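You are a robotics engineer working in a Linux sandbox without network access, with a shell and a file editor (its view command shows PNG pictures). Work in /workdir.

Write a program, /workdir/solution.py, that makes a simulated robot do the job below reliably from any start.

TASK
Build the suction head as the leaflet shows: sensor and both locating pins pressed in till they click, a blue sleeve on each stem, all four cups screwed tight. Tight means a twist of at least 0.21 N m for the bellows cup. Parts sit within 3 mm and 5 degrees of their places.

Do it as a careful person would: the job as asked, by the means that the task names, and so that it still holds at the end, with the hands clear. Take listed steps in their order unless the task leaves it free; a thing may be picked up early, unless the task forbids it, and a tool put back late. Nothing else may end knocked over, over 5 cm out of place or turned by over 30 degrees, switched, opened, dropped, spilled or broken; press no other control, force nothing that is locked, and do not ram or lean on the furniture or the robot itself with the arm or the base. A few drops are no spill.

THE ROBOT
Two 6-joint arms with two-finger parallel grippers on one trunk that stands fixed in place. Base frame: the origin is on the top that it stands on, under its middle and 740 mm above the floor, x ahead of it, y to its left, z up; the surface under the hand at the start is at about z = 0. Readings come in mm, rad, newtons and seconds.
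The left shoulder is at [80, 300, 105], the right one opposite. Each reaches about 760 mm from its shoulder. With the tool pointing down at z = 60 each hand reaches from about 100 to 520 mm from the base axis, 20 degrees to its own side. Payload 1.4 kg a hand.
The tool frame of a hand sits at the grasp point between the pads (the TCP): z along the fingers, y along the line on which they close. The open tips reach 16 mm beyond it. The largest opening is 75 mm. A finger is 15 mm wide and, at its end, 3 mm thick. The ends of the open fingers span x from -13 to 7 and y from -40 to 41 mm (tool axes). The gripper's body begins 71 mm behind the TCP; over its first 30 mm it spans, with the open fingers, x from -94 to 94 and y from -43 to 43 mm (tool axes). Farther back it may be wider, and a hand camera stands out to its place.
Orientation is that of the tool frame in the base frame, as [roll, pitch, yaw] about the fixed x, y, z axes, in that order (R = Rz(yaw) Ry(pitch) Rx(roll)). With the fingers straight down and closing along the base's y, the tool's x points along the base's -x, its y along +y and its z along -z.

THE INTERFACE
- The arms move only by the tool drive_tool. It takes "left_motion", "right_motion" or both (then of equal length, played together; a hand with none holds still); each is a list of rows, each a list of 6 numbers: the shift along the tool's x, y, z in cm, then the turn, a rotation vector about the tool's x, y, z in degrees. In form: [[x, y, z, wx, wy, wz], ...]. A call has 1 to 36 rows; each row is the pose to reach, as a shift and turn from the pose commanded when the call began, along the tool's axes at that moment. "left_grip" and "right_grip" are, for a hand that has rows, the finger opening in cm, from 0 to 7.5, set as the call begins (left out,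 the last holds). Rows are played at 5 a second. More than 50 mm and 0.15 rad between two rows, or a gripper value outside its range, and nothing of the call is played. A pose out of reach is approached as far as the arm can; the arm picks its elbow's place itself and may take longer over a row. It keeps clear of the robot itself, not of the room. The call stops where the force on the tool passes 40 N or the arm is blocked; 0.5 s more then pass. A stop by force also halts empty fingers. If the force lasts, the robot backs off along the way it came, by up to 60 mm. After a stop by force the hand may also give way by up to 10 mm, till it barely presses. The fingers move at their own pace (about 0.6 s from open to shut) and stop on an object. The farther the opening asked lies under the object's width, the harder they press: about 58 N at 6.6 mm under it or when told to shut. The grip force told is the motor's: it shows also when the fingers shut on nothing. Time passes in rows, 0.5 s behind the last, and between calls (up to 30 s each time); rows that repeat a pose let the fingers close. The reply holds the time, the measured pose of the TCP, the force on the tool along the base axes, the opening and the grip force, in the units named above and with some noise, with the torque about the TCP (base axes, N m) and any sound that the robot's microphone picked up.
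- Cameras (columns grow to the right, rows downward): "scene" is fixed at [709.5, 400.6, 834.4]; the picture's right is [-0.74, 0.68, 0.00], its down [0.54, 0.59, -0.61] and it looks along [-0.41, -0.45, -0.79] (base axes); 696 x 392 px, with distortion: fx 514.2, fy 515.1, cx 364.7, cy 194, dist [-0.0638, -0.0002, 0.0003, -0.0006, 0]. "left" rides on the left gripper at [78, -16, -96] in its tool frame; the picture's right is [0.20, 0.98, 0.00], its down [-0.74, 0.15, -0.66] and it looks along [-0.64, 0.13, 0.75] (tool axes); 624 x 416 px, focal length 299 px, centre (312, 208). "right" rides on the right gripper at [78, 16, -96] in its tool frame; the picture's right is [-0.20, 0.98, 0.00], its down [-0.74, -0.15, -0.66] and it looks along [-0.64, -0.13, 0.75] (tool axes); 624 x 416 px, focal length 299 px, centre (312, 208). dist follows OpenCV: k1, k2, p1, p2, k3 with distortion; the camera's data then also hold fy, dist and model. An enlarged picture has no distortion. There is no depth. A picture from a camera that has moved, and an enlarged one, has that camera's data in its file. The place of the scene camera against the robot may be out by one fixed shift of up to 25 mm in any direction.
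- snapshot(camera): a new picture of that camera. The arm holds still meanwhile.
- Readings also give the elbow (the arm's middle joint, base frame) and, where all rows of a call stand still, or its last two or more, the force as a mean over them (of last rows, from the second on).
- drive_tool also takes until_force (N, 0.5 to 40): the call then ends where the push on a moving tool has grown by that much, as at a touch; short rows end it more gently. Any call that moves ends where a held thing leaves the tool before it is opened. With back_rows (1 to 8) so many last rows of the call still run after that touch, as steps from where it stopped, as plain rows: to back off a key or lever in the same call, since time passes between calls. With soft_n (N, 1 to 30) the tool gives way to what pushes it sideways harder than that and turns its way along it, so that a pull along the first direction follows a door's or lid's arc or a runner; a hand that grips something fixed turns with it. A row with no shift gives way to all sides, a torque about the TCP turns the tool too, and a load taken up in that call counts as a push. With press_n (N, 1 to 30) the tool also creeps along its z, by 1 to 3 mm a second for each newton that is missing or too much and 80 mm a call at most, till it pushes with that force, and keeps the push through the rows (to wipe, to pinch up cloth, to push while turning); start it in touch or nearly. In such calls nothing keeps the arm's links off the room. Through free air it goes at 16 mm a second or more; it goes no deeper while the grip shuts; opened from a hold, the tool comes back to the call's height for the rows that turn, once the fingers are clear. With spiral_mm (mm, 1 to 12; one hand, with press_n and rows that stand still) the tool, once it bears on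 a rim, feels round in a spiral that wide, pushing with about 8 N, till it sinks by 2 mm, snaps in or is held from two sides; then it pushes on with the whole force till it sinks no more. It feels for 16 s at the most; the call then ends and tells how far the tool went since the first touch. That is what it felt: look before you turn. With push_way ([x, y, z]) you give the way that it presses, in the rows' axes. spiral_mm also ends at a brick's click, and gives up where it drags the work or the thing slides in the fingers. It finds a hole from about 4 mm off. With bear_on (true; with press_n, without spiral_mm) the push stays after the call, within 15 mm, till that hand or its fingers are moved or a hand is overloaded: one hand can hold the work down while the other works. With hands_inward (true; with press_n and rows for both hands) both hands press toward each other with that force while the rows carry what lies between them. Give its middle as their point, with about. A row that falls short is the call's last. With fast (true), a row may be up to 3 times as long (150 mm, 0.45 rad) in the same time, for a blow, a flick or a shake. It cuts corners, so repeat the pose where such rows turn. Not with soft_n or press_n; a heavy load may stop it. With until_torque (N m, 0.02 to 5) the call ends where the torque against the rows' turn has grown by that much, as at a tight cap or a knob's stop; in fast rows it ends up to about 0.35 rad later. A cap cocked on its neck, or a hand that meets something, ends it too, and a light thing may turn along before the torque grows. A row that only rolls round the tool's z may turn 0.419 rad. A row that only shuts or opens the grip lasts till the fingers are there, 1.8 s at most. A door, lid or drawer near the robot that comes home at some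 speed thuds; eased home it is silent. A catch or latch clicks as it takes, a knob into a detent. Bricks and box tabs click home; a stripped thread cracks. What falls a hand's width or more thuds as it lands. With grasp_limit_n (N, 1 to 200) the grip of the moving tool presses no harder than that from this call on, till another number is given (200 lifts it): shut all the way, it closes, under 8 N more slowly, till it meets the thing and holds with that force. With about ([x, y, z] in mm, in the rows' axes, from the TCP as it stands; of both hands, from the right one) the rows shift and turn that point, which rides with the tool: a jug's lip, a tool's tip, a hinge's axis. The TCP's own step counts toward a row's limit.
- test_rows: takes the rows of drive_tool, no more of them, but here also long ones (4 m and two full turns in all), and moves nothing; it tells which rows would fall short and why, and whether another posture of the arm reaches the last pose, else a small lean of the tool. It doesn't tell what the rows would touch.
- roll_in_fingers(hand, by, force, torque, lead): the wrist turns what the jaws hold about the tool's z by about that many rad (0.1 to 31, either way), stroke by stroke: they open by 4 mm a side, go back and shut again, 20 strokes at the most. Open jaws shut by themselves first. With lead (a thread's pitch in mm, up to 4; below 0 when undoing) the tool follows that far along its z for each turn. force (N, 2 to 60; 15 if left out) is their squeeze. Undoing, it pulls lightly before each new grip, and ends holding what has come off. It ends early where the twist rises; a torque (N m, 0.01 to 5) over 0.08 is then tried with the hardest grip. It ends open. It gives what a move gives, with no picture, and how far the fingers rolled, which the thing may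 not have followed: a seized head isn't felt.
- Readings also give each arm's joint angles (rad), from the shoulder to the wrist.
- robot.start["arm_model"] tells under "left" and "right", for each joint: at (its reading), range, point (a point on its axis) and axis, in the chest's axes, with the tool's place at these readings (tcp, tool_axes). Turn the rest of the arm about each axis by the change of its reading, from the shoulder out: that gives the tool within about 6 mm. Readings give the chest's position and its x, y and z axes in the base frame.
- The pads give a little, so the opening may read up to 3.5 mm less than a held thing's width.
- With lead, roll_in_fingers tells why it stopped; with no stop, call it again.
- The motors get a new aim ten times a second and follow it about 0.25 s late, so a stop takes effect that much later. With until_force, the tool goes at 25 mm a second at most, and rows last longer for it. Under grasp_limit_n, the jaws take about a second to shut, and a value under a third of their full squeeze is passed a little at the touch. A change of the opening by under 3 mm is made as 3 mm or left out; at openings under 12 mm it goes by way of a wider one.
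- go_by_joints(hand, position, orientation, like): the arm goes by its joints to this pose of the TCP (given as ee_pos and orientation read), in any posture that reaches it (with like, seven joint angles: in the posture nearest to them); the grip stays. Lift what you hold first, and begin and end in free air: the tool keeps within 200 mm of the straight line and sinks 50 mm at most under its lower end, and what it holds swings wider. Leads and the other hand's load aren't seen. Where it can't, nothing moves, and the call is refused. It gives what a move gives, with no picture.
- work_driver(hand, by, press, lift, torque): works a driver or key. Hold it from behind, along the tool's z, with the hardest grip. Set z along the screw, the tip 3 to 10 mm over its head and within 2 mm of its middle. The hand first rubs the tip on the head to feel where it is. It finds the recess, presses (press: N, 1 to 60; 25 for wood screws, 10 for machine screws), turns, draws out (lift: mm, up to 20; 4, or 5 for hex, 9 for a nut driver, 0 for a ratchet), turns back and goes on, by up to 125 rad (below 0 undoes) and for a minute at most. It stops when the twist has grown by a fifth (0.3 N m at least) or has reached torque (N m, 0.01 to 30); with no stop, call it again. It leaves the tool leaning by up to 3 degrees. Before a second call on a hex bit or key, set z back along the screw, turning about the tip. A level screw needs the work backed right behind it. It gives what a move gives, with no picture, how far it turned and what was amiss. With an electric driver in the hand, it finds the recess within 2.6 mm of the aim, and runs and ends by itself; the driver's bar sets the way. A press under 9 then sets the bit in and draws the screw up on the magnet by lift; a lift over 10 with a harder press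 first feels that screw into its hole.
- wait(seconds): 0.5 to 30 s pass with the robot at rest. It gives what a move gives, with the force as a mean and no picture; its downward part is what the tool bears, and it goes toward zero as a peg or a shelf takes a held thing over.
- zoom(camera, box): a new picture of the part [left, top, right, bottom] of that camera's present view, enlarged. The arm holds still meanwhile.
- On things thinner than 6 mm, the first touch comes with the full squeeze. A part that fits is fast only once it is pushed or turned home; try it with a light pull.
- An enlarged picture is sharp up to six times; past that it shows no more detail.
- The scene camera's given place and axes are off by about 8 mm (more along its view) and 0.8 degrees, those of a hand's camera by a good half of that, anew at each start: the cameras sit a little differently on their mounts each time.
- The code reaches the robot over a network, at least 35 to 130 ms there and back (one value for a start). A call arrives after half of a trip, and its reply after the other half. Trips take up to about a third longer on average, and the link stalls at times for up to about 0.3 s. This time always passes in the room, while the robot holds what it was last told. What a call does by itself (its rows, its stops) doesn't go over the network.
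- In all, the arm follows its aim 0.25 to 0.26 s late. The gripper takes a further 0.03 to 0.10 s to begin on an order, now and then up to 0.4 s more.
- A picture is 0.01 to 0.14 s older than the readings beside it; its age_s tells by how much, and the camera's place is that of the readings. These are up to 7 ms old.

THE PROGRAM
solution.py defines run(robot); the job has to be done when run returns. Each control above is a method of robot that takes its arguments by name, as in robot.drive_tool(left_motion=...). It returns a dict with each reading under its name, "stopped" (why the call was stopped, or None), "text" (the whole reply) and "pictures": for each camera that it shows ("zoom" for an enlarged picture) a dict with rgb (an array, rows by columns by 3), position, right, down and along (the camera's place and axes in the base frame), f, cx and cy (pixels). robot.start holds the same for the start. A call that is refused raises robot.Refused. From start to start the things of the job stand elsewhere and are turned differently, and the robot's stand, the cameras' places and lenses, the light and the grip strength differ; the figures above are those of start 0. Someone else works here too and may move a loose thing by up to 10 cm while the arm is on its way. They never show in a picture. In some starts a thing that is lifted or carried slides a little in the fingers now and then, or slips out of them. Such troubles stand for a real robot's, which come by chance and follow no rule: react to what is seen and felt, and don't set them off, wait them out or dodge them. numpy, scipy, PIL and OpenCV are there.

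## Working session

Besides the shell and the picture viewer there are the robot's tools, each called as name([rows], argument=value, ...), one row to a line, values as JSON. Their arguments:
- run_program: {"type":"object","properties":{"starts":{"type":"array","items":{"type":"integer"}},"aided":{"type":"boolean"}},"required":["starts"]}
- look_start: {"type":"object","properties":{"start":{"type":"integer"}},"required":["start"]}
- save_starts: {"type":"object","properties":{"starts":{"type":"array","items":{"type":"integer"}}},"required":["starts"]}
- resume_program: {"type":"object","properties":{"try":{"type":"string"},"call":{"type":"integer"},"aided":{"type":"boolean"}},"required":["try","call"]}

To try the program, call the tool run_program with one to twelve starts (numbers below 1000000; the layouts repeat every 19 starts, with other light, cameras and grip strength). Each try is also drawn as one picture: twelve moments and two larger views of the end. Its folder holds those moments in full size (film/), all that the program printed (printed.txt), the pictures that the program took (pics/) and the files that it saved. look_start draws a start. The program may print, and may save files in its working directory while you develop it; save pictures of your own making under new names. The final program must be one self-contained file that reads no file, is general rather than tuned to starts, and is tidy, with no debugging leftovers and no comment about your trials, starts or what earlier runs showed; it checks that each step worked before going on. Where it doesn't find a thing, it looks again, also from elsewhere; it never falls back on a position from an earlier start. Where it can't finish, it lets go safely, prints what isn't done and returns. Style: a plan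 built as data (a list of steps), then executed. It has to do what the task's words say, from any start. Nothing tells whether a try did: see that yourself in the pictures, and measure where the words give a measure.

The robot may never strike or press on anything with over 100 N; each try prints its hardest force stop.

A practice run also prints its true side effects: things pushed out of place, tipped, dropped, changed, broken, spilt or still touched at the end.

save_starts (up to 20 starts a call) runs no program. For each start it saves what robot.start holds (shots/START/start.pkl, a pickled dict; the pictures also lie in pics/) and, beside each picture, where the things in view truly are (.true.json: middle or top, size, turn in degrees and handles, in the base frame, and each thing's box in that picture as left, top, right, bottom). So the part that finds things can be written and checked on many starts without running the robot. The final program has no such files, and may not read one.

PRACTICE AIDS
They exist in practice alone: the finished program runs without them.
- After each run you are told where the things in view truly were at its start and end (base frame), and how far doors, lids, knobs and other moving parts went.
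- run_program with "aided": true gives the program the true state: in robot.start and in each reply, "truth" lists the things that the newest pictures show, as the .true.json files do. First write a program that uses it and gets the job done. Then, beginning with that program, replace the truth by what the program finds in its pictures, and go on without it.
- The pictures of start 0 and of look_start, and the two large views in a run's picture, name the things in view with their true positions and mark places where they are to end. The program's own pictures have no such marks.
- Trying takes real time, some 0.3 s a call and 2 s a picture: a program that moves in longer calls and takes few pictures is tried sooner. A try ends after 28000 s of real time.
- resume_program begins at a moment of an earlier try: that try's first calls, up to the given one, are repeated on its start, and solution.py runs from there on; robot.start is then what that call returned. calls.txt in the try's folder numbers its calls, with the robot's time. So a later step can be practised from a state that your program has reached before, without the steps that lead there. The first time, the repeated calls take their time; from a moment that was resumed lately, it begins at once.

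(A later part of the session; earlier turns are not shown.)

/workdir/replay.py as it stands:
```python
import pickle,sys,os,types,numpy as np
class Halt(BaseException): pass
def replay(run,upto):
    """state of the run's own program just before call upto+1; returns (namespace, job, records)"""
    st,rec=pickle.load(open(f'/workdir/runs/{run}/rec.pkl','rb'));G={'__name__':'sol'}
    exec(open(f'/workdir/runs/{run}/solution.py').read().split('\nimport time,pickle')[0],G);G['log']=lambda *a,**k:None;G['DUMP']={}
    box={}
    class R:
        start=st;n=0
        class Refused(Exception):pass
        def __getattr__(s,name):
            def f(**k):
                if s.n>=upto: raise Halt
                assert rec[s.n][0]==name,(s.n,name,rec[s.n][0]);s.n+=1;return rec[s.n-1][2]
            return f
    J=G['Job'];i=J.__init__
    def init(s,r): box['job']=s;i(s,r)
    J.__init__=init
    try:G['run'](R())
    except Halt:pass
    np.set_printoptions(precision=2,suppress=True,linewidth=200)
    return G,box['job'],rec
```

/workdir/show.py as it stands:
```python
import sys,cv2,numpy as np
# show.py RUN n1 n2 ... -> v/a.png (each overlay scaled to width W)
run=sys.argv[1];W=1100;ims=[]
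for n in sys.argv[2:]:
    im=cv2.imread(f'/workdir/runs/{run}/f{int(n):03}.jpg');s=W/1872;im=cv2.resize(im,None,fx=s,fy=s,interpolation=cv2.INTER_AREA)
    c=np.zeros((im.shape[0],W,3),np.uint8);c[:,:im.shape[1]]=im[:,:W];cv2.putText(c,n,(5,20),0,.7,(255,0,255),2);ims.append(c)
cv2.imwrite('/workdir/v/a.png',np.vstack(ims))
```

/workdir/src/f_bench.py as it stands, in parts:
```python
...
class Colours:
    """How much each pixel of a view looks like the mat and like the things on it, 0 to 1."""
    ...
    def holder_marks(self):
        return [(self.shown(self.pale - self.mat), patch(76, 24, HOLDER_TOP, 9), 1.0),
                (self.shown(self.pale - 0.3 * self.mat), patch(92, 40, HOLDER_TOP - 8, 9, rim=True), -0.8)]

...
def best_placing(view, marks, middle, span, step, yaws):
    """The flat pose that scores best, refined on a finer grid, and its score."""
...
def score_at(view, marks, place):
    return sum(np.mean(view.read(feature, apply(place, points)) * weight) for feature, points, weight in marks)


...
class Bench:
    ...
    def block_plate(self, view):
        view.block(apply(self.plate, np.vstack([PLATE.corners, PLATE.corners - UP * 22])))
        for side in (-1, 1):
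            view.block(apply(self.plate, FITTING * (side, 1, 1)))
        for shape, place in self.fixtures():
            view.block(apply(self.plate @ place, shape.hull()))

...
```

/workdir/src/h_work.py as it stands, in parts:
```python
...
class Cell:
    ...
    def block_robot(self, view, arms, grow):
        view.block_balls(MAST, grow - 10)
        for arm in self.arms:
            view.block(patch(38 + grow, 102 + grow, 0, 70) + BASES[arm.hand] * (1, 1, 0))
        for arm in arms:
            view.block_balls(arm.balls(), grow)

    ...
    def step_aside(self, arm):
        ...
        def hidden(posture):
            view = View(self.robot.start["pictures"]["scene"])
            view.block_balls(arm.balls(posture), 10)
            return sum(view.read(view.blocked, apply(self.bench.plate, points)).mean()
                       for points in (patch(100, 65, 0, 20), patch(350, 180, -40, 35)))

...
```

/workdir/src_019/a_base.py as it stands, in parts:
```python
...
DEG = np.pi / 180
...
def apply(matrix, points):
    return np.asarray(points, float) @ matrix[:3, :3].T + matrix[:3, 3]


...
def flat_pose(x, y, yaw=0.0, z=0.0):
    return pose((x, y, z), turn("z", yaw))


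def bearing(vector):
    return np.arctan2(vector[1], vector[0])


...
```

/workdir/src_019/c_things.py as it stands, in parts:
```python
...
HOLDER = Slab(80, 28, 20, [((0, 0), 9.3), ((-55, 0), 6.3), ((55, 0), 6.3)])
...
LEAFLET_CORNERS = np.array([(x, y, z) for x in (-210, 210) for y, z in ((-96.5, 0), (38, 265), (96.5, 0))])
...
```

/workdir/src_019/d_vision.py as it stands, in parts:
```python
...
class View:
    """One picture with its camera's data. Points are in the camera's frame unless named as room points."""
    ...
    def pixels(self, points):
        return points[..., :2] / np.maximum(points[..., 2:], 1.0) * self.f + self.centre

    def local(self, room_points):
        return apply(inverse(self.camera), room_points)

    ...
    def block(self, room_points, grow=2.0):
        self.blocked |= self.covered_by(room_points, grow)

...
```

run_program(starts=[0,5,12,20,26,8,28,11,15,16,36,18])

```text
start 0: the program ran to its end; ended at 1481 s after 796 calls; force stops 0; side effects: none; picture: runs/020_start0/film.png
truly, at the start (base frame, mm): spacer sleeve middle [498.0, 76.0, 11.0], turned 171.0 degrees; spacer sleeve middle [538.0, -44.0, 11.0], turned -178.0 degrees; spacer sleeve middle [278.0, 68.0, 11.0], turned -176.0 degrees; spacer sleeve middle [211.0, 36.0, 11.0], turned -164.0 degrees; bellows cup middle [623.0, 10.0, 19.0], turned 122.0 degrees; bellows cup middle [616.0, -59.0, 19.0], turned 78.0 degrees; bellows cup middle [181.0, 94.0, 19.0], turned 69.0 degrees; bellows cup middle [87.0, 72.0, 19.0], turned 54.0 degrees; locating pin middle [260.0, -161.0, 37.0], turned 73.0 degrees; locating pin middle [154.0, -129.0, 37.0], turned 73.0 degrees; part sensor middle [207.0, -145.0, 36.0], turned 73.0 degrees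; leaflet middle [436.0, -341.0, 133.0], turned -177.0 degrees; pin holder middle [207.0, -145.0, 10.0], turned 163.0 degrees
truly, at the end (base frame, mm): spacer sleeve middle [291.0, -32.0, 69.0], turned -80.0 degrees; spacer sleeve middle [292.0, -104.0, 69.0], turned 54.0 degrees; spacer sleeve middle [427.0, -32.0, 69.0], turned 43.0 degrees; spacer sleeve middle [428.0, -104.0, 69.0], turned 88.0 degrees; bellows cup middle [292.0, -104.0, 98.0], turned 139.0 degrees; bellows cup middle [292.0, -32.0, 98.0], turned 121.0 degrees; bellows cup middle [428.0, -32.0, 98.0], turned 71.0 degrees; bellows cup middle [428.0, -104.0, 98.0], turned 40.0 degrees; locating pin middle [360.0, -110.0, 75.0], turned 54.0 degrees; locating pin middle [360.0, -26.0, 75.0], turned 145.0 degrees; part sensor middle [360.0, -68.0, 74.0], turned 101.0 degrees; leaflet middle [436.0, -341.0, 133.0], turned -177.0 degrees; pin holder middle [207.0, -145.0, 10.0], turned 163.0 degrees
! missed locating pin
! missed locating pin
! missed locating pin
! missed locating pin
! missed locating pin
! slid [-0.18 -0.22 -4.49] [0.09 0.83] 0.66 0.76 #60
! missed locating pin
! missed sleeve
SETBACK cup (68, -36) the cup is not as it was
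The suction head is built.
cpu 80 calls 796

start 5: the program ran to its end; ended at 1222 s after 637 calls; force stops 0; side effects: none; picture: runs/020_start5/film.png
truly, at the start (base frame, mm): spacer sleeve middle [115.0, -125.0, 11.0], turned -23.0 degrees; spacer sleeve middle [371.0, -52.0, 11.0], turned -48.0 degrees; spacer sleeve middle [320.0, -431.0, 11.0], turned -51.0 degrees; spacer sleeve middle [441.0, -274.0, 11.0], turned -60.0 degrees; bellows cup middle [52.0, -77.0, 19.0], turned -101.0 degrees; bellows cup middle [311.0, 4.0, 19.0], turned -140.0 degrees; bellows cup middle [381.0, -412.0, 19.0], turned -113.0 degrees; bellows cup middle [474.0, -448.0, 19.0], turned -168.0 degrees; locating pin middle [553.0, -276.0, 37.0], turned -149.0 degrees; locating pin middle [609.0, -371.0, 37.0], turned -149.0 degrees; part sensor middle [581.0, -324.0, 36.0], turned -149.0 degrees; leaflet middle [548.0, -19.0, 133.0], turned -44.0 degrees
truly, at the end (base frame, mm): spacer sleeve middle [285.0, -169.0, 69.0], turned -55.0 degrees; spacer sleeve middle [381.0, -266.0, 69.0], turned -17.0 degrees; spacer sleeve middle [336.0, -119.0, 69.0], turned 93.0 degrees; spacer sleeve middle [432.0, -215.0, 69.0], turned -58.0 degrees; bellows cup middle [382.0, -266.0, 98.0], turned -82.0 degrees; bellows cup middle [433.0, -215.0, 98.0], turned -70.0 degrees; bellows cup middle [337.0, -119.0, 98.0], turned 31.0 degrees; bellows cup middle [286.0, -170.0, 98.0], turned -65.0 degrees; locating pin middle [329.0, -222.0, 75.0], turned -133.0 degrees; locating pin middle [389.0, -162.0, 75.0], turned 164.0 degrees; part sensor middle [359.0, -192.0, 74.0], turned -147.0 degrees; leaflet middle [548.0, -19.0, 133.0], turned -44.0 degrees
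! missed sensor
! other grasp 0 heading 22 slant 0 cost 6.75
The suction head is built.
cpu 70 calls 637

start 12: the program ran to its end; ended at 138 s after 101 calls; force stops 0; side effects: none; picture: runs/020_start12/film.png
truly, at the start (base frame, mm): spacer sleeve middle [148.0, -184.0, 11.0], turned -84.0 degrees; spacer sleeve middle [292.0, -149.0, 11.0], turned -114.0 degrees; spacer sleeve middle [306.0, -356.0, 11.0], turned -84.0 degrees; spacer sleeve middle [351.0, -433.0, 11.0], turned -85.0 degrees; bellows cup middle [169.0, 5.0, 19.0], turned -170.0 degrees; bellows cup middle [372.0, 12.0, 19.0], turned 145.0 degrees; bellows cup middle [169.0, -429.0, 19.0], turned -162.0 degrees; bellows cup middle [259.0, -529.0, 19.0], turned 143.0 degrees; locating pin middle [472.0, -465.0, 37.0], turned 164.0 degrees; locating pin middle [440.0, -571.0, 37.0], turned 164.0 degrees; part sensor middle [456.0, -518.0, 36.0], turned 164.0 degrees; pin holder middle [456.0, -518.0, 10.0], turned -106.0 degrees
truly, at the end (base frame, mm): spacer sleeve middle [148.0, -184.0, 11.0], turned -84.0 degrees; spacer sleeve middle [292.0, -149.0, 11.0], turned -114.0 degrees; spacer sleeve middle [306.0, -356.0, 11.0], turned -84.0 degrees; spacer sleeve middle [351.0, -433.0, 11.0], turned -85.0 degrees; bellows cup middle [372.0, 12.0, 19.0], turned 145.0 degrees; bellows cup middle [169.0, -429.0, 19.0], turned -162.0 degrees; bellows cup middle [259.0, -529.0, 19.0], turned 143.0 degrees; locating pin middle [472.0, -465.0, 37.0], turned 164.0 degrees; locating pin middle [440.0, -571.0, 37.0], turned 164.0 degrees; part sensor middle [456.0, -518.0, 36.0], turned 164.0 degrees; pin holder middle [456.0, -518.0, 10.0], turned -106.0 degrees
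SETBACK sensor (0, 0) the sensor is not as it was
SETBACK sensor (0, 0) the sensor is not as it was
SETBACK sensor (0, 0) the sensor is not as it was
SETBACK sensor (0, 0) the sensor is not as it was
SETBACK sensor (0, 0) the sensor is not as it was
SETBACK sensor (0, 0) the sensor is not as it was
SETBACK sensor (0, 0) the sensor is not as it was
SETBACK sensor (0, 0) the sensor is not as it was
SETBACK sensor (0, 0) the sensor is not as it was
SETBACK sensor (0, 0) the sensor is not as it was
Stopped: the sensor is not as it was. Not done: press the sensor in, press locating pin 1 in, press locating pin 2 in, slide sleeve 1 on, slide sleeve 2 on, slide sleeve 3 on, slide sleeve 4 on, screw cup 1 tight, screw cup 2 tight, screw cup 3 tight, screw cup 4 tight.
cpu 40 calls 101

start 20: the program ran to its end; ended at 1129 s after 603 calls; force stops 0; side effects: none; picture: runs/020_start20/film.png
truly, at the start (base frame, mm): spacer sleeve middle [245.0, -185.0, 11.0], turned -81.0 degrees; spacer sleeve middle [172.0, -136.0, 11.0], turned -111.0 degrees; spacer sleeve middle [320.0, -530.0, 11.0], turned -102.0 degrees; spacer sleeve middle [255.0, -426.0, 11.0], turned -53.0 degrees; bellows cup middle [366.0, -139.0, 19.0], turned 153.0 degrees; bellows cup middle [379.0, 14.0, 19.0], turned 179.0 degrees; bellows cup middle [177.0, -436.0, 19.0], turned -159.0 degrees; bellows cup middle [211.0, -547.0, 19.0], turned 164.0 degrees; locating pin middle [418.0, -363.0, 37.0], turned 162.0 degrees; locating pin middle [384.0, -468.0, 37.0], turned 162.0 degrees; part sensor middle [401.0, -416.0, 36.0], turned 162.0 degrees; pin holder middle [401.0, -416.0, 10.0], turned -108.0 degrees
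truly, at the end (base frame, mm): spacer sleeve middle [354.0, -358.0, 69.0], turned 168.0 degrees; spacer sleeve middle [282.0, -221.0, 69.0], turned -120.0 degrees; spacer sleeve middle [353.0, -222.0, 69.0], turned -49.0 degrees; spacer sleeve middle [282.0, -358.0, 69.0], turned 4.0 degrees; bellows cup middle [282.0, -222.0, 98.0], turned -124.0 degrees; bellows cup middle [354.0, -358.0, 98.0], turned -146.0 degrees; bellows cup middle [282.0, -358.0, 98.0], turned -121.0 degrees; bellows cup middle [354.0, -222.0, 98.0], turned -51.0 degrees; locating pin middle [360.0, -290.0, 75.0], turned -143.0 degrees; locating pin middle [276.0, -290.0, 75.0], turned -53.0 degrees; part sensor middle [318.0, -290.0, 74.0], turned -162.0 degrees; pin holder middle [401.0, -416.0, 10.0], turned -108.0 degrees
! slid [-0.84 -0.03 -5.43] [ 0.28 -3.52] 0.22 0.75 #138
The suction head is built.
cpu 59 calls 603

start 26: the program ran to its end; ended at 1189 s after 682 calls; force stops 0; side effects: none; picture: runs/020_start26/film.png
truly, at the start (base frame, mm): spacer sleeve middle [201.0, -129.0, 11.0], turned -42.0 degrees; spacer sleeve middle [139.0, -178.0, 11.0], turned -29.0 degrees; spacer sleeve middle [314.0, -334.0, 11.0], turned -45.0 degrees; spacer sleeve middle [456.0, -367.0, 11.0], turned -17.0 degrees; bellows cup middle [211.0, 18.0, 19.0], turned -136.0 degrees; bellows cup middle [91.0, -41.0, 19.0], turned -154.0 degrees; bellows cup middle [367.0, -420.0, 19.0], turned -138.0 degrees; bellows cup middle [517.0, -451.0, 19.0], turned -105.0 degrees; locating pin middle [485.0, -225.0, 37.0], turned -139.0 degrees; locating pin middle [557.0, -308.0, 37.0], turned -139.0 degrees; part sensor middle [521.0, -266.0, 36.0], turned -139.0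 degrees; leaflet middle [502.0, 9.0, 133.0], turned -36.0 degrees
truly, at the end (base frame, mm): spacer sleeve middle [336.0, -119.0, 69.0], turned -89.0 degrees; spacer sleeve middle [382.0, -265.0, 69.0], turned -28.0 degrees; spacer sleeve middle [432.0, -215.0, 69.0], turned -68.0 degrees; spacer sleeve middle [286.0, -169.0, 69.0], turned 32.0 degrees; bellows cup middle [337.0, -119.0, 98.0], turned -125.0 degrees; bellows cup middle [433.0, -215.0, 98.0], turned 128.0 degrees; bellows cup middle [286.0, -170.0, 98.0], turned 9.0 degrees; bellows cup middle [382.0, -266.0, 98.0], turned -141.0 degrees; locating pin middle [389.0, -163.0, 75.0], turned -78.0 degrees; locating pin middle [329.0, -222.0, 75.0], turned -131.0 degrees; part sensor middle [359.0, -192.0, 74.0], turned 1.0 degrees; leaflet middle [502.0, 9.0, 133.0], turned -36.0 degrees; pin holder middle [521.0, -266.0, 10.0], turned -49.0 degrees
SETBACK locating pin (0, -42) the fingers do not get down round the locating pin
! slid [-3.34  0.37 -0.2 ] [-0.76 -0.47] 0.68 0.80 #123
! other grasp 36 heading 155 slant 0 cost 14.98
The suction head is built.
cpu 65 calls 682

start 8: the program ran to its end; ended at 1265 s after 664 calls; force stops 0; side effects: none; picture: runs/020_start8/film.png
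truly, at the start (base frame, mm): spacer sleeve middle [251.0, -24.0, 11.0], turned -82.0 degrees; spacer sleeve middle [319.0, -12.0, 11.0], turned -61.0 degrees; spacer sleeve middle [376.0, -442.0, 11.0], turned -26.0 degrees; spacer sleeve middle [398.0, -361.0, 11.0], turned -8.0 degrees; bellows cup middle [127.0, -66.0, 19.0], turned -119.0 degrees; bellows cup middle [158.0, -196.0, 19.0], turned -109.0 degrees; bellows cup middle [570.0, -387.0, 19.0], turned -152.0 degrees; locating pin middle [487.0, -178.0, 37.0], turned -151.0 degrees; locating pin middle [540.0, -274.0, 37.0], turned -151.0 degrees; part sensor middle [513.0, -226.0, 36.0], turned -151.0 degrees; leaflet middle [560.0, 0.0, 133.0], turned -46.0 degrees
truly, at the end (base frame, mm): spacer sleeve middle [285.0, -169.0, 69.0], turned -116.0 degrees; spacer sleeve middle [337.0, -118.0, 69.0], turned -117.0 degrees; spacer sleeve middle [382.0, -265.0, 69.0], turned -97.0 degrees; spacer sleeve middle [433.0, -215.0, 69.0], turned -86.0 degrees; bellows cup middle [286.0, -170.0, 98.0], turned -70.0 degrees; bellows cup middle [382.0, -266.0, 98.0], turned -96.0 degrees; bellows cup middle [337.0, -119.0, 98.0], turned 54.0 degrees; bellows cup middle [433.0, -215.0, 98.0], turned -75.0 degrees; locating pin middle [329.0, -222.0, 75.0], turned 22.0 degrees; locating pin middle [389.0, -162.0, 75.0], turned 61.0 degrees; part sensor middle [359.0, -192.0, 74.0], turned 115.0 degrees; leaflet middle [560.0, 0.0, 133.0], turned -46.0 degrees
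! missed cup
The suction head is built.
cpu 66 calls 664

start 28: the program ran to its end; ended at 1362 s after 729 calls; force stops 0; side effects: none; picture: runs/020_start28/film.png
truly, at the start (base frame, mm): spacer sleeve middle [226.0, -154.0, 11.0], turned -63.0 degrees; spacer sleeve middle [322.0, -45.0, 11.0], turned -62.0 degrees; spacer sleeve middle [443.0, -289.0, 11.0], turned -78.0 degrees; spacer sleeve middle [417.0, -380.0, 11.0], turned -83.0 degrees; bellows cup middle [247.0, -29.0, 19.0], turned -117.0 degrees; bellows cup middle [128.0, 9.0, 19.0], turned -170.0 degrees; bellows cup middle [456.0, -435.0, 19.0], turned -163.0 degrees; bellows cup middle [553.0, -417.0, 19.0], turned -129.0 degrees; locating pin middle [509.0, -256.0, 37.0], turned -140.0 degrees; locating pin middle [580.0, -340.0, 37.0], turned -140.0 degrees; part sensor middle [544.0, -298.0, 36.0], turned -140.0 degrees; leaflet middle [586.0, -51.0, 133.0], turned -41.0 degrees
truly, at the end (base frame, mm): spacer sleeve middle [382.0, -266.0, 69.0], turned 144.0 degrees; spacer sleeve middle [337.0, -119.0, 69.0], turned -129.0 degrees; spacer sleeve middle [433.0, -215.0, 69.0], turned -58.0 degrees; spacer sleeve middle [285.0, -170.0, 69.0], turned 16.0 degrees; bellows cup middle [337.0, -119.0, 98.0], turned -43.0 degrees; bellows cup middle [286.0, -170.0, 98.0], turned -122.0 degrees; bellows cup middle [382.0, -266.0, 98.0], turned -103.0 degrees; bellows cup middle [433.0, -215.0, 98.0], turned -44.0 degrees; locating pin middle [329.0, -222.0, 75.0], turned -151.0 degrees; locating pin middle [388.0, -163.0, 75.0], turned -102.0 degrees; part sensor middle [359.0, -192.0, 74.0], turned -88.0 degrees; leaflet middle [586.0, -51.0, 133.0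], turned -41.0 degrees
! slid [ 0.4  -0.11 -0.51] [ 0.05 -2.44] 0.61 0.69 #17
! slid [-0.27 -0.01  0.36] [-0.03  1.51] 0.61 0.69 #22
! missed sensor
SETBACK sleeve (-68, -36) the sleeve is not as it was
! missed cup
The suction head is built.
cpu 74 calls 729

start 11: the program ran to its end; ended at 1258 s after 651 calls; force stops 0; side effects: none; picture: runs/020_start11/film.png
truly, at the start (base frame, mm): spacer sleeve middle [149.0, -120.0, 11.0], turned -73.0 degrees; spacer sleeve middle [307.0, -35.0, 11.0], turned -55.0 degrees; spacer sleeve middle [302.0, -394.0, 11.0], turned -73.0 degrees; spacer sleeve middle [342.0, -326.0, 11.0], turned -33.0 degrees; bellows cup middle [49.0, -129.0, 19.0], turned -123.0 degrees; bellows cup middle [114.0, -9.0, 19.0], turned -171.0 degrees; bellows cup middle [359.0, -447.0, 19.0], turned -147.0 degrees; bellows cup middle [530.0, -407.0, 19.0], turned -152.0 degrees; locating pin middle [489.0, -251.0, 37.0], turned -129.0 degrees; locating pin middle [574.0, -320.0, 37.0], turned -129.0 degrees; part sensor middle [531.0, -286.0, 36.0], turned -129.0 degrees; leaflet middle [558.0, -62.0, 133.0], turned -42.0 degrees
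truly, at the end (base frame, mm): spacer sleeve middle [285.0, -170.0, 69.0], turned -95.0 degrees; spacer sleeve middle [433.0, -214.0, 69.0], turned 86.0 degrees; spacer sleeve middle [337.0, -118.0, 69.0], turned -63.0 degrees; spacer sleeve middle [381.0, -266.0, 69.0], turned 78.0 degrees; bellows cup middle [337.0, -119.0, 98.0], turned -32.0 degrees; bellows cup middle [382.0, -266.0, 98.0], turned 149.0 degrees; bellows cup middle [286.0, -170.0, 98.0], turned 6.0 degrees; bellows cup middle [433.0, -215.0, 98.0], turned -127.0 degrees; locating pin middle [329.0, -222.0, 75.0], turned 88.0 degrees; locating pin middle [388.0, -162.0, 75.0], turned -139.0 degrees; part sensor middle [359.0, -192.0, 74.0], turned 1.0 degrees; leaflet middle [558.0, -62.0, 133.0], turned -42.0 degrees; pin holder middle [531.0, -286.0, 10.0], turned -39.0 degrees
! slid [-0.65 -0.23 -1.27] [0.53 0.31] 0.77 0.86 #111
SETBACK cup (-68, 36) the cup is not as it was
! other grasp 0 heading 77 slant 0 cost 7.27
The suction head is built.
cpu 69 calls 651

start 15: the program ran to its end; ended at 1234 s after 647 calls; force stops 0; side effects: none; picture: runs/020_start15/film.png
truly, at the start (base frame, mm): spacer sleeve middle [196.0, -147.0, 11.0], turned -74.0 degrees; spacer sleeve middle [255.0, -95.0, 11.0], turned -18.0 degrees; spacer sleeve middle [473.0, -392.0, 11.0], turned -76.0 degrees; spacer sleeve middle [432.0, -322.0, 11.0], turned -20.0 degrees; bellows cup middle [119.0, -174.0, 19.0], turned -173.0 degrees; bellows cup middle [306.0, -22.0, 19.0], turned -160.0 degrees; bellows cup middle [587.0, -414.0, 19.0], turned -107.0 degrees; bellows cup middle [525.0, -453.0, 19.0], turned -162.0 degrees; locating pin middle [475.0, -232.0, 37.0],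 turned -104.0 degrees; locating pin middle [582.0, -258.0, 37.0], turned -104.0 degrees; part sensor middle [528.0, -245.0, 36.0], turned -104.0 degrees; leaflet middle [517.0, 34.0, 133.0], turned -44.0 degrees
truly, at the end (base frame, mm): spacer sleeve middle [432.0, -215.0, 69.0], turned -129.0 degrees; spacer sleeve middle [382.0, -265.0, 69.0], turned -148.0 degrees; spacer sleeve middle [285.0, -170.0, 69.0], turned -46.0 degrees; spacer sleeve middle [336.0, -118.0, 69.0], turned 49.0 degrees; bellows cup middle [337.0, -119.0, 98.0], turned -84.0 degrees; bellows cup middle [286.0, -170.0, 98.0], turned -80.0 degrees; bellows cup middle [433.0, -215.0, 98.0], turned -27.0 degrees; bellows cup middle [382.0, -266.0, 98.0], turned 132.0 degrees; locating pin middle [329.0, -222.0, 75.0], turned -165.0 degrees; locating pin middle [388.0, -162.0, 75.0], turned -74.0 degrees; part sensor middle [359.0, -192.0, 74.0], turned 33.0 degrees; leaflet middle [517.0, 34.0, 133.0], turned -44.0 degrees
SETBACK sleeve (-68, 36) the sleeve is no longer under the fingers
! slid [ 0.57 -0.16 -0.29] [-0.44  0.82] 0.80 0.89 #100
! other grasp 0 heading 95 slant 0 cost 6.64
The suction head is built.
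cpu 69 calls 647

start 16: the program ran to its end; ended at 1306 s after 710 calls; force stops 0; side effects: none; picture: runs/020_start16/film.png
truly, at the start (base frame, mm): spacer sleeve middle [218.0, -185.0, 11.0], turned -41.0 degrees; spacer sleeve middle [156.0, -136.0, 11.0], turned -82.0 degrees; spacer sleeve middle [329.0, -302.0, 11.0], turned -56.0 degrees; spacer sleeve middle [368.0, -341.0, 11.0], turned -34.0 degrees; bellows cup middle [71.0, -103.0, 19.0], turned -111.0 degrees; bellows cup middle [425.0, -510.0, 19.0], turned -168.0 degrees; bellows cup middle [509.0, -383.0, 19.0], turned -165.0 degrees; locating pin middle [553.0, -318.0, 37.0], turned -132.0 degrees; locating pin middle [635.0, -391.0, 37.0], turned -132.0 degrees; part sensor middle [594.0, -354.0, 36.0], turned -132.0 degrees; leaflet middle [456.0, -16.0, 133.0], turned -57.0 degrees
truly, at the end (base frame, mm): spacer sleeve middle [432.0, -215.0, 69.0], turned 111.0 degrees; spacer sleeve middle [285.0, -169.0, 69.0], turned -100.0 degrees; spacer sleeve middle [382.0, -265.0, 69.0], turned 67.0 degrees; spacer sleeve middle [336.0, -119.0, 69.0], turned 110.0 degrees; bellows cup middle [337.0, -119.0, 98.0], turned -46.0 degrees; bellows cup middle [382.0, -266.0, 98.0], turned -172.0 degrees; bellows cup middle [286.0, -170.0, 98.0], turned -15.0 degrees; bellows cup middle [433.0, -215.0, 98.0], turned -47.0 degrees; locating pin middle [330.0, -222.0, 75.0], turned -106.0 degrees; locating pin middle [388.0, -163.0, 75.0], turned -176.0 degrees; part sensor middle [359.0, -192.0, 74.0], turned -91.0 degrees; leaflet middle [452.0, -19.0, 133.0], turned -56.0 degrees
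! missed sensor
! missed sensor
SETBACK locating pin (0, 42) the fingers do not get down round the locating pin
! missed sleeve
! slid [-0.37 -0.09  0.1 ] [0.75 0.38] 0.84 0.93 #126
The suction head is built.
cpu 74 calls 710

start 36: the program ran to its end; ended at 1316 s after 681 calls; force stops 0; side effects: none; picture: runs/020_start36/film.png
truly, at the start (base frame, mm): spacer sleeve middle [404.0, 0.0, 11.0], turned -57.0 degrees; spacer sleeve middle [277.0, -118.0, 11.0], turned -121.0 degrees; spacer sleeve middle [229.0, -436.0, 11.0], turned -127.0 degrees; spacer sleeve middle [295.0, -363.0, 11.0], turned -62.0 degrees; bellows cup middle [166.0, -113.0, 19.0], turned -141.0 degrees; bellows cup middle [339.0, 28.0, 19.0], turned -163.0 degrees; bellows cup middle [293.0, -493.0, 19.0], turned 166.0 degrees; bellows cup middle [421.0, -391.0, 19.0], turned 173.0 degrees; locating pin middle [502.0, -442.0, 37.0], turned 173.0 degrees; locating pin middle [489.0, -551.0, 37.0], turned 173.0 degrees; part sensor middle [495.0, -496.0, 36.0], turned 173.0 degrees; pin holder middle [495.0, -496.0, 10.0], turned -97.0 degrees; leaflet middle [582.0, -66.0, 133.0], turned -92.0 degrees
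truly, at the end (base frame, mm): spacer sleeve middle [404.0, -308.0, 69.0], turned 132.0 degrees; spacer sleeve middle [332.0, -172.0, 69.0], turned -165.0 degrees; spacer sleeve middle [404.0, -172.0, 69.0], turned -44.0 degrees; spacer sleeve middle [331.0, -308.0, 69.0], turned 15.0 degrees; bellows cup middle [332.0, -308.0, 98.0], turned 157.0 degrees; bellows cup middle [404.0, -308.0, 98.0], turned -160.0 degrees; bellows cup middle [332.0, -172.0, 98.0], turned -44.0 degrees; bellows cup middle [404.0, -172.0, 98.0], turned 166.0 degrees; locating pin middle [326.0, -240.0, 75.0], turned 77.0 degrees; locating pin middle [410.0, -240.0, 75.0], turned -167.0 degrees; part sensor middle [368.0, -240.0, 74.0], turned -166.0 degrees; pin holder middle [495.0, -496.0, 10.0], turned -97.0 degrees
! slid [ 0.14 -0.33  0.04] [ 0.01 -2.58] 0.55 0.69 #13
! missed sensor
! missed sensor
! slid [ 0.62 -0.14 -3.29] [ 0.12 -3.01] 0.60 0.86 #118
The suction head is built.
cpu 68 calls 681

start 18: the program ran to its end; ended at 1166 s after 630 calls; force stops 0; side effects: none; picture: runs/020_start18/film.png
truly, at the start (base frame, mm): spacer sleeve middle [353.0, 398.0, 11.0], turned -63.0 degrees; spacer sleeve middle [207.0, 326.0, 11.0], turned -89.0 degrees; spacer sleeve middle [147.0, 101.0, 11.0], turned -73.0 degrees; spacer sleeve middle [226.0, 30.0, 11.0], turned -84.0 degrees; bellows cup middle [231.0, 470.0, 19.0], turned 172.0 degrees; bellows cup middle [297.0, 490.0, 19.0], turned -166.0 degrees; bellows cup middle [143.0, 47.0, 19.0], turned -147.0 degrees; locating pin middle [413.0, 131.0, 37.0], turned -163.0 degrees; locating pin middle [445.0, 26.0, 37.0], turned -163.0 degrees; part sensor middle [429.0, 79.0, 36.0], turned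 -163.0 degrees; leaflet middle [594.0, 286.0, 133.0], turned -89.0 degrees; pin holder middle [429.0, 79.0, 10.0], turned -73.0 degrees
truly, at the end (base frame, mm): spacer sleeve middle [354.0, 278.0, 69.0], turned -81.0 degrees; spacer sleeve middle [354.0, 141.0, 69.0], turned 150.0 degrees; spacer sleeve middle [282.0, 142.0, 69.0], turned -163.0 degrees; spacer sleeve middle [281.0, 278.0, 69.0], turned -27.0 degrees; bellows cup middle [282.0, 142.0, 98.0], turned 105.0 degrees; bellows cup middle [354.0, 278.0, 98.0], turned -120.0 degrees; bellows cup middle [282.0, 278.0, 98.0], turned 15.0 degrees; bellows cup middle [354.0, 142.0, 98.0], turned -130.0 degrees; locating pin middle [276.0, 210.0, 75.0], turned 83.0 degrees; locating pin middle [360.0, 210.0, 75.0], turned -32.0 degrees; part sensor middle [318.0, 210.0, 74.0], turned 145.0 degrees; leaflet middle [594.0, 286.0, 133.0], turned -89.0 degrees; pin holder middle [429.0, 79.0, 10.0], turned -73.0 degrees
The suction head is built.
cpu 63 calls 630
```

```bash
cd /workdir; cp -r src src_020; head -24 runs/020_start12/log.txt | cut -c1-170; python show.py 020_start12 6 7
```

```text
[5]   plate [26.63 -0.26 -4.61] [-3.25 -2.57 -1.11] 0.87 488 #1
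[7]   plate [-18.64  -3.1    4.35] [1.61 1.44 0.88] 0.90 399 #2
[9]   plate [12.44  0.11 -3.83] [-1.91 -0.01 -0.77] 0.79 414 #3
[11]   plate [-5.19 -0.98  0.59] [0.34 0.38 0.19] 0.94 284 #4
[14]   plate [-1.06 -0.19  0.21] [ 0.3  -0.01  0.13] 0.90 412 #5
[17] scene [18.47  1.72  9.71] [ 0.56 -0.59 -0.33] 0.82
[18] plate [ 367.49 -239.33   58.  ] -89.28 8
[19] sensor right [381. -31.   8.] lean 0 tip 0 slant 0 heading 112 cost 2.22
[23]   holder [17.32 21.28 -0.91  0.01] 0.17 76 #6
[25]   holder [21.35 20.5   0.15 -0.05] 0.22 106 #7
[25] SETBACK sensor (0, 0) the sensor is not as it was
[28] sensor right [381. -31.   8.] lean 0 tip 0 slant 0 heading 112 cost 5.22
[31]   holder [16.46 21.71  0.51 -0.05] 0.20 92 #8
[33]   holder [17.54 20.5   0.88 -0.03] 0.17 84 #9
[33] SETBACK sensor (0, 0) the sensor is not as it was
[36] sensor right [381. -31.   8.] lean 0 tip 0 slant 0 heading 112 cost 8.22
[39]   holder [18.23 20.67 -0.71 -0.06] 0.23 97 #10
[41]   holder [16.78 20.41  1.79 -0.07] 0.21 95 #11
[41] SETBACK sensor (0, 0) the sensor is not as it was
[44] sensor right [381. -31.   8.] lean 0 tip 0 slant 0 heading 112 cost 11.22
[47]   holder [19.06 16.39  2.01 -0.06] 0.20 96 #12
[49]   holder [17.62 19.54  0.73 -0.02] 0.20 97 #13
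[49] SETBACK sensor (0, 0) the sensor is not as it was
[52] sensor right [381. -31.   8.] lean 0 tip 0 slant 0 heading 112 cost 14.22
```

View /workdir/v/a.png

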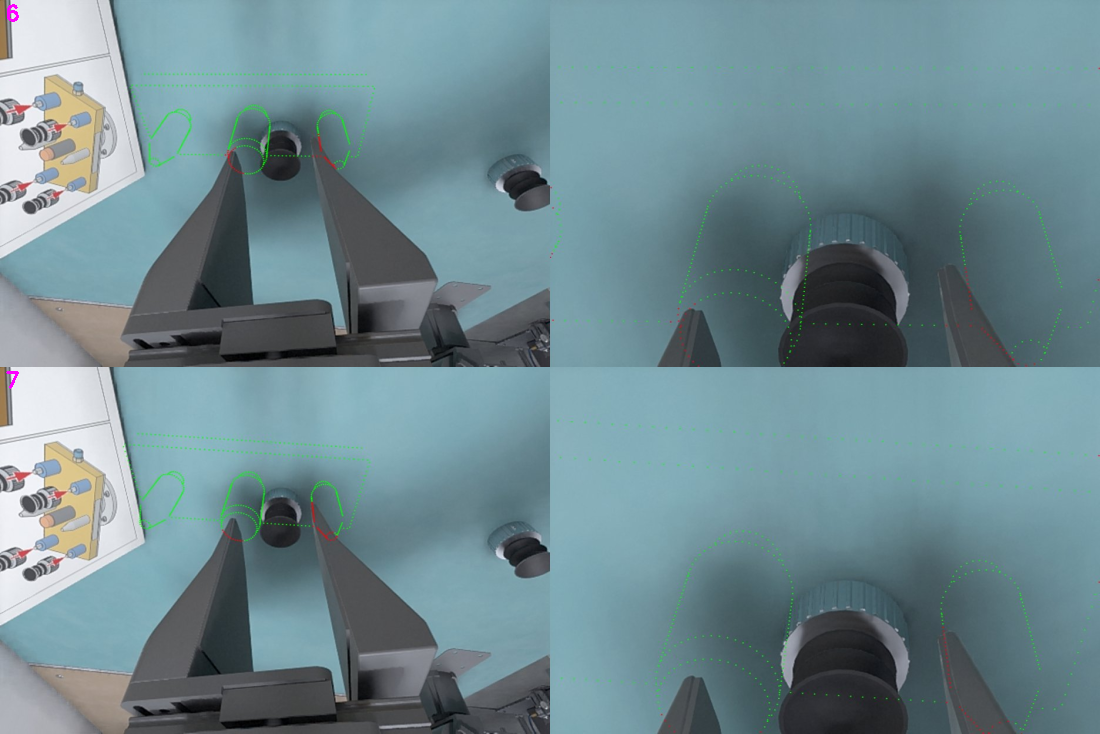

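```bash
cd /workdir && cat > q12.py <<'EOF'
from replay import *
import sys,cv2
run,n=sys.argv[1],int(sys.argv[2])
G,J,rec=replay(run,n)
globals().update({k:v for k,v in G.items() if k[0]!='_' and k not in('run',)})
v=View(rec[n-1][2]['pictures']['scene']);v.camera=v.told@J.scene_fault;J.block_robot(v,J.arms,5);B=J.bench;C=Colours(v);B.block_plate(v);v.block(apply(B.leaflet,LEAFLET_CORNERS*(1.04,1.08,1.02)))
im=v.rgb.copy();im[v.blocked>0]=im[v.blocked>0]*.6
cv2.polylines(im,[v.pixels(v.local(apply(B.holder,HOLDER.corners))).astype(int)],True,(255,0,0))
cv2.imwrite('v/a.png',np.hstack([im,np.dstack([C.pale,C.mat,C.dark])*255]).astype(np.uint8)[...,::-1])
m=C.holder_marks();print(B.holder[:3,3],score_at(v,m,flat_pose(*B.holder[:2,3],bearing(B.holder[:,0]))),B.leaflet[:3,3],bearing(B.leaflet[:,0])/DEG)
print(best_placing(v,m,(456,-518),20,6,np.arange(0,180,7.5)*DEG))
EOF
python q12.py 020_start12 18
```

```text
[381.49 -31.33  20.  ] 0.6517253 [ 591. -146.    0.] -90.00000000000003
(array([[   0.26,   -0.97,    0.  ,  460.  ],
       [   0.97,    0.26,    0.  , -516.  ],
       [   0.  ,    0.  ,    1.  ,    0.  ],
       [   0.  ,    0.  ,    0.  ,    1.  ]]), 0.6420713663101196)
```

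View /workdir/v/a.png

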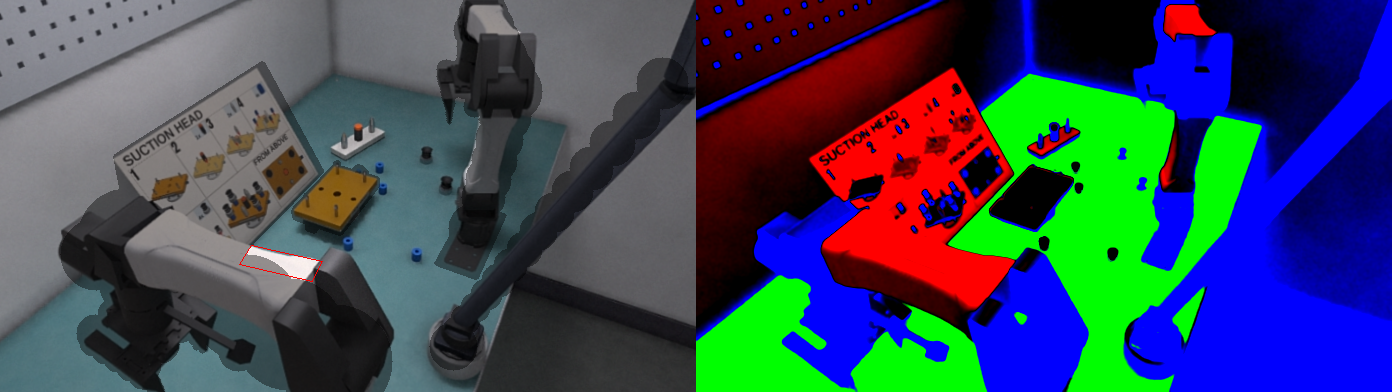

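```bash
cd /workdir && grep -v "^\[[0-9]*\]   \(plate\|on seat\|grip\)" runs/020_start16/log.txt | sed -n 1,100p | grep -v "foot\|lowered" | cut -c1-150
```

```text
[19] scene [ -8.79  -2.81 -10.54] [ 0.27  0.03 -0.19] 0.86
[20] plate [ 358.58 -191.89   58.  ] -44.59 10
[21] sensor right [ 595. -352.    8.] lean 28 tip 0 slant 0 heading -18 cost 6.96
[24]   holder [-1.51 -0.57  0.93 -0.04] 0.79 262 #7
[24]   part sensor [ 596.11 -352.4     8.93] 0.00 [ 0.05 -0.09 -0.19 -0.  ] 0.84 240 #8
[29]   holder [-1.01  2.08  1.14 -0.01] 0.81 274 #9
[29]   part sensor [ 595.5  -354.63    9.14] 0.00 [ 0.21 -0.21 -0.25 -0.  ] 0.78 219 #10
[29]   poised [-0.51  2.56  0.45]
[33]   holder [-0.27 -0.14  1.07 -0.  ] 0.75 254 #11
[33]   part sensor [ 595.79 -354.71    9.07] 0.00 [-0.01 -0.13 -0.05 -0.  ] 0.78 218 #12
[33]   poised [-0.57 -0.81 -3.17]
[34]   down [ 0.41 -1.36 -4.12] [0.  0.1 0.4]
[35]   down [-3.54  1.79 -2.42] [ 2.4 -0.8 -0.7]
[36]   closed 22.80 [2.8 0.4 0.6]
[63] ! missed sensor
[90] ! missed sensor
[116] checked sensor -0.52
[117] locating pin right [ 555. -318.    9.] lean -14 tip 0 slant 0 heading -110 cost 5.25
[121]   holder [1.17 0.25 0.61 0.  ] 0.89 368 #45
[121]   part locating pin [ 553.44 -317.82    8.61] 0.00 [ 0.03  0.02  0.82 -0.  ] 0.80 147 #46
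[126]   holder [-0.15  0.03  1.62 -0.  ] 0.89 364 #47
[126]   part locating pin [ 553.57 -317.9     9.62] 0.00 [ 0.09  0.17  0.9  -0.  ] 0.80 147 #48
[126]   poised [-0.19 -0.34 -4.16]
[127]   down [-0.65 -0.17 -3.21] [0.9 0.4 0.7]
[128]   closed 16.80 [1.2 0.8 0.5]
[149] checked locating pin 0.43
[150] locating pin right [ 636. -391.   10.] lean 36 tip 0 slant 0 heading -9 cost 9.35
[153]   holder [-0.24  1.05  2.04  0.  ] 0.88 151 #57
[153]   part locating pin [ 635.76 -391.36   10.04] 0.00 [ 0.14  0.05  0.04 -0.  ] 0.91 170 #58
[158]   holder [ 0.13 -0.21  1.75 -0.  ] 0.87 144 #59
[158]   part locating pin [ 635.74 -391.19    9.75] 0.00 [0.14 0.01 0.01 0.  ] 0.87 161 #60
[158]   poised [ 4.92 -1.01  8.07]
[162]   holder [ 0.74 -1.02  2.79  0.  ] 0.85 153 #61
[162]   part locating pin [ 636.01 -389.75   10.79] 0.00 [0.09 0.01 0.04 0.  ] 0.91 169 #62
[162]   poised [ 1.48 -0.35 -1.11]
[163]   down [-2.71 -0.01 -4.72] [ 1.3 -0.3  0. ]
[164]   down [ 5.23 -1.14 10.87] [-0.5  0.4 -1.6]
[164] SETBACK locating pin (0, 42) the fingers do not get down round the locating pin
[167] locating pin right [ 636. -390.   11.] lean 36 tip 0 slant 0 heading -9 cost 12.34
[171]   holder [ 0.81 -0.58  1.73  0.  ] 0.89 151 #63
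[171]   part locating pin [ 635.8  -388.75    9.73] 0.00 [ 0.17 -0.   -0.01  0.  ] 0.89 165 #64
[176]   holder [ 0.05 -0.74  2.8   0.  ] 0.83 155 #65
[176]   part locating pin [ 636.36 -388.03   10.8 ] 0.00 [0.08 0.   0.07 0.  ] 0.87 162 #66
[176]   poised [-0.66  1.01 -3.49]
[177]   down [ 0.15 -2.72  2.63] [-0.2  0.1  0.3]
[178]   down [ 1.21  2.52 -0.84] [ 0.1 -0.3  0.5]
[179]   closed 16.80 [0.9 0.4 0.1]
[199] checked locating pin -0.56
[200] sleeve right [ 155. -138.    0.] lean 0 tip 0 slant 0 heading 60 cost 1.78
[203]   part sleeve [ 154.58 -137.89    0.  ] 0.00 [-1.2   0.91 -0.12  0.  ] 0.91 203 #73
[208]   part sleeve [ 153.37 -136.99   -0.12] 0.00 [ 0.46 -0.67  0.37 -0.  ] 0.89 197 #74
[208]   poised [-1.18  0.68  0.03]
[209]   down [-0.08 -0.87 -0.38] [ 0.2 -0.3  1. ]
[210]   closed 19.60 [0.9 0.6 1.9]
```

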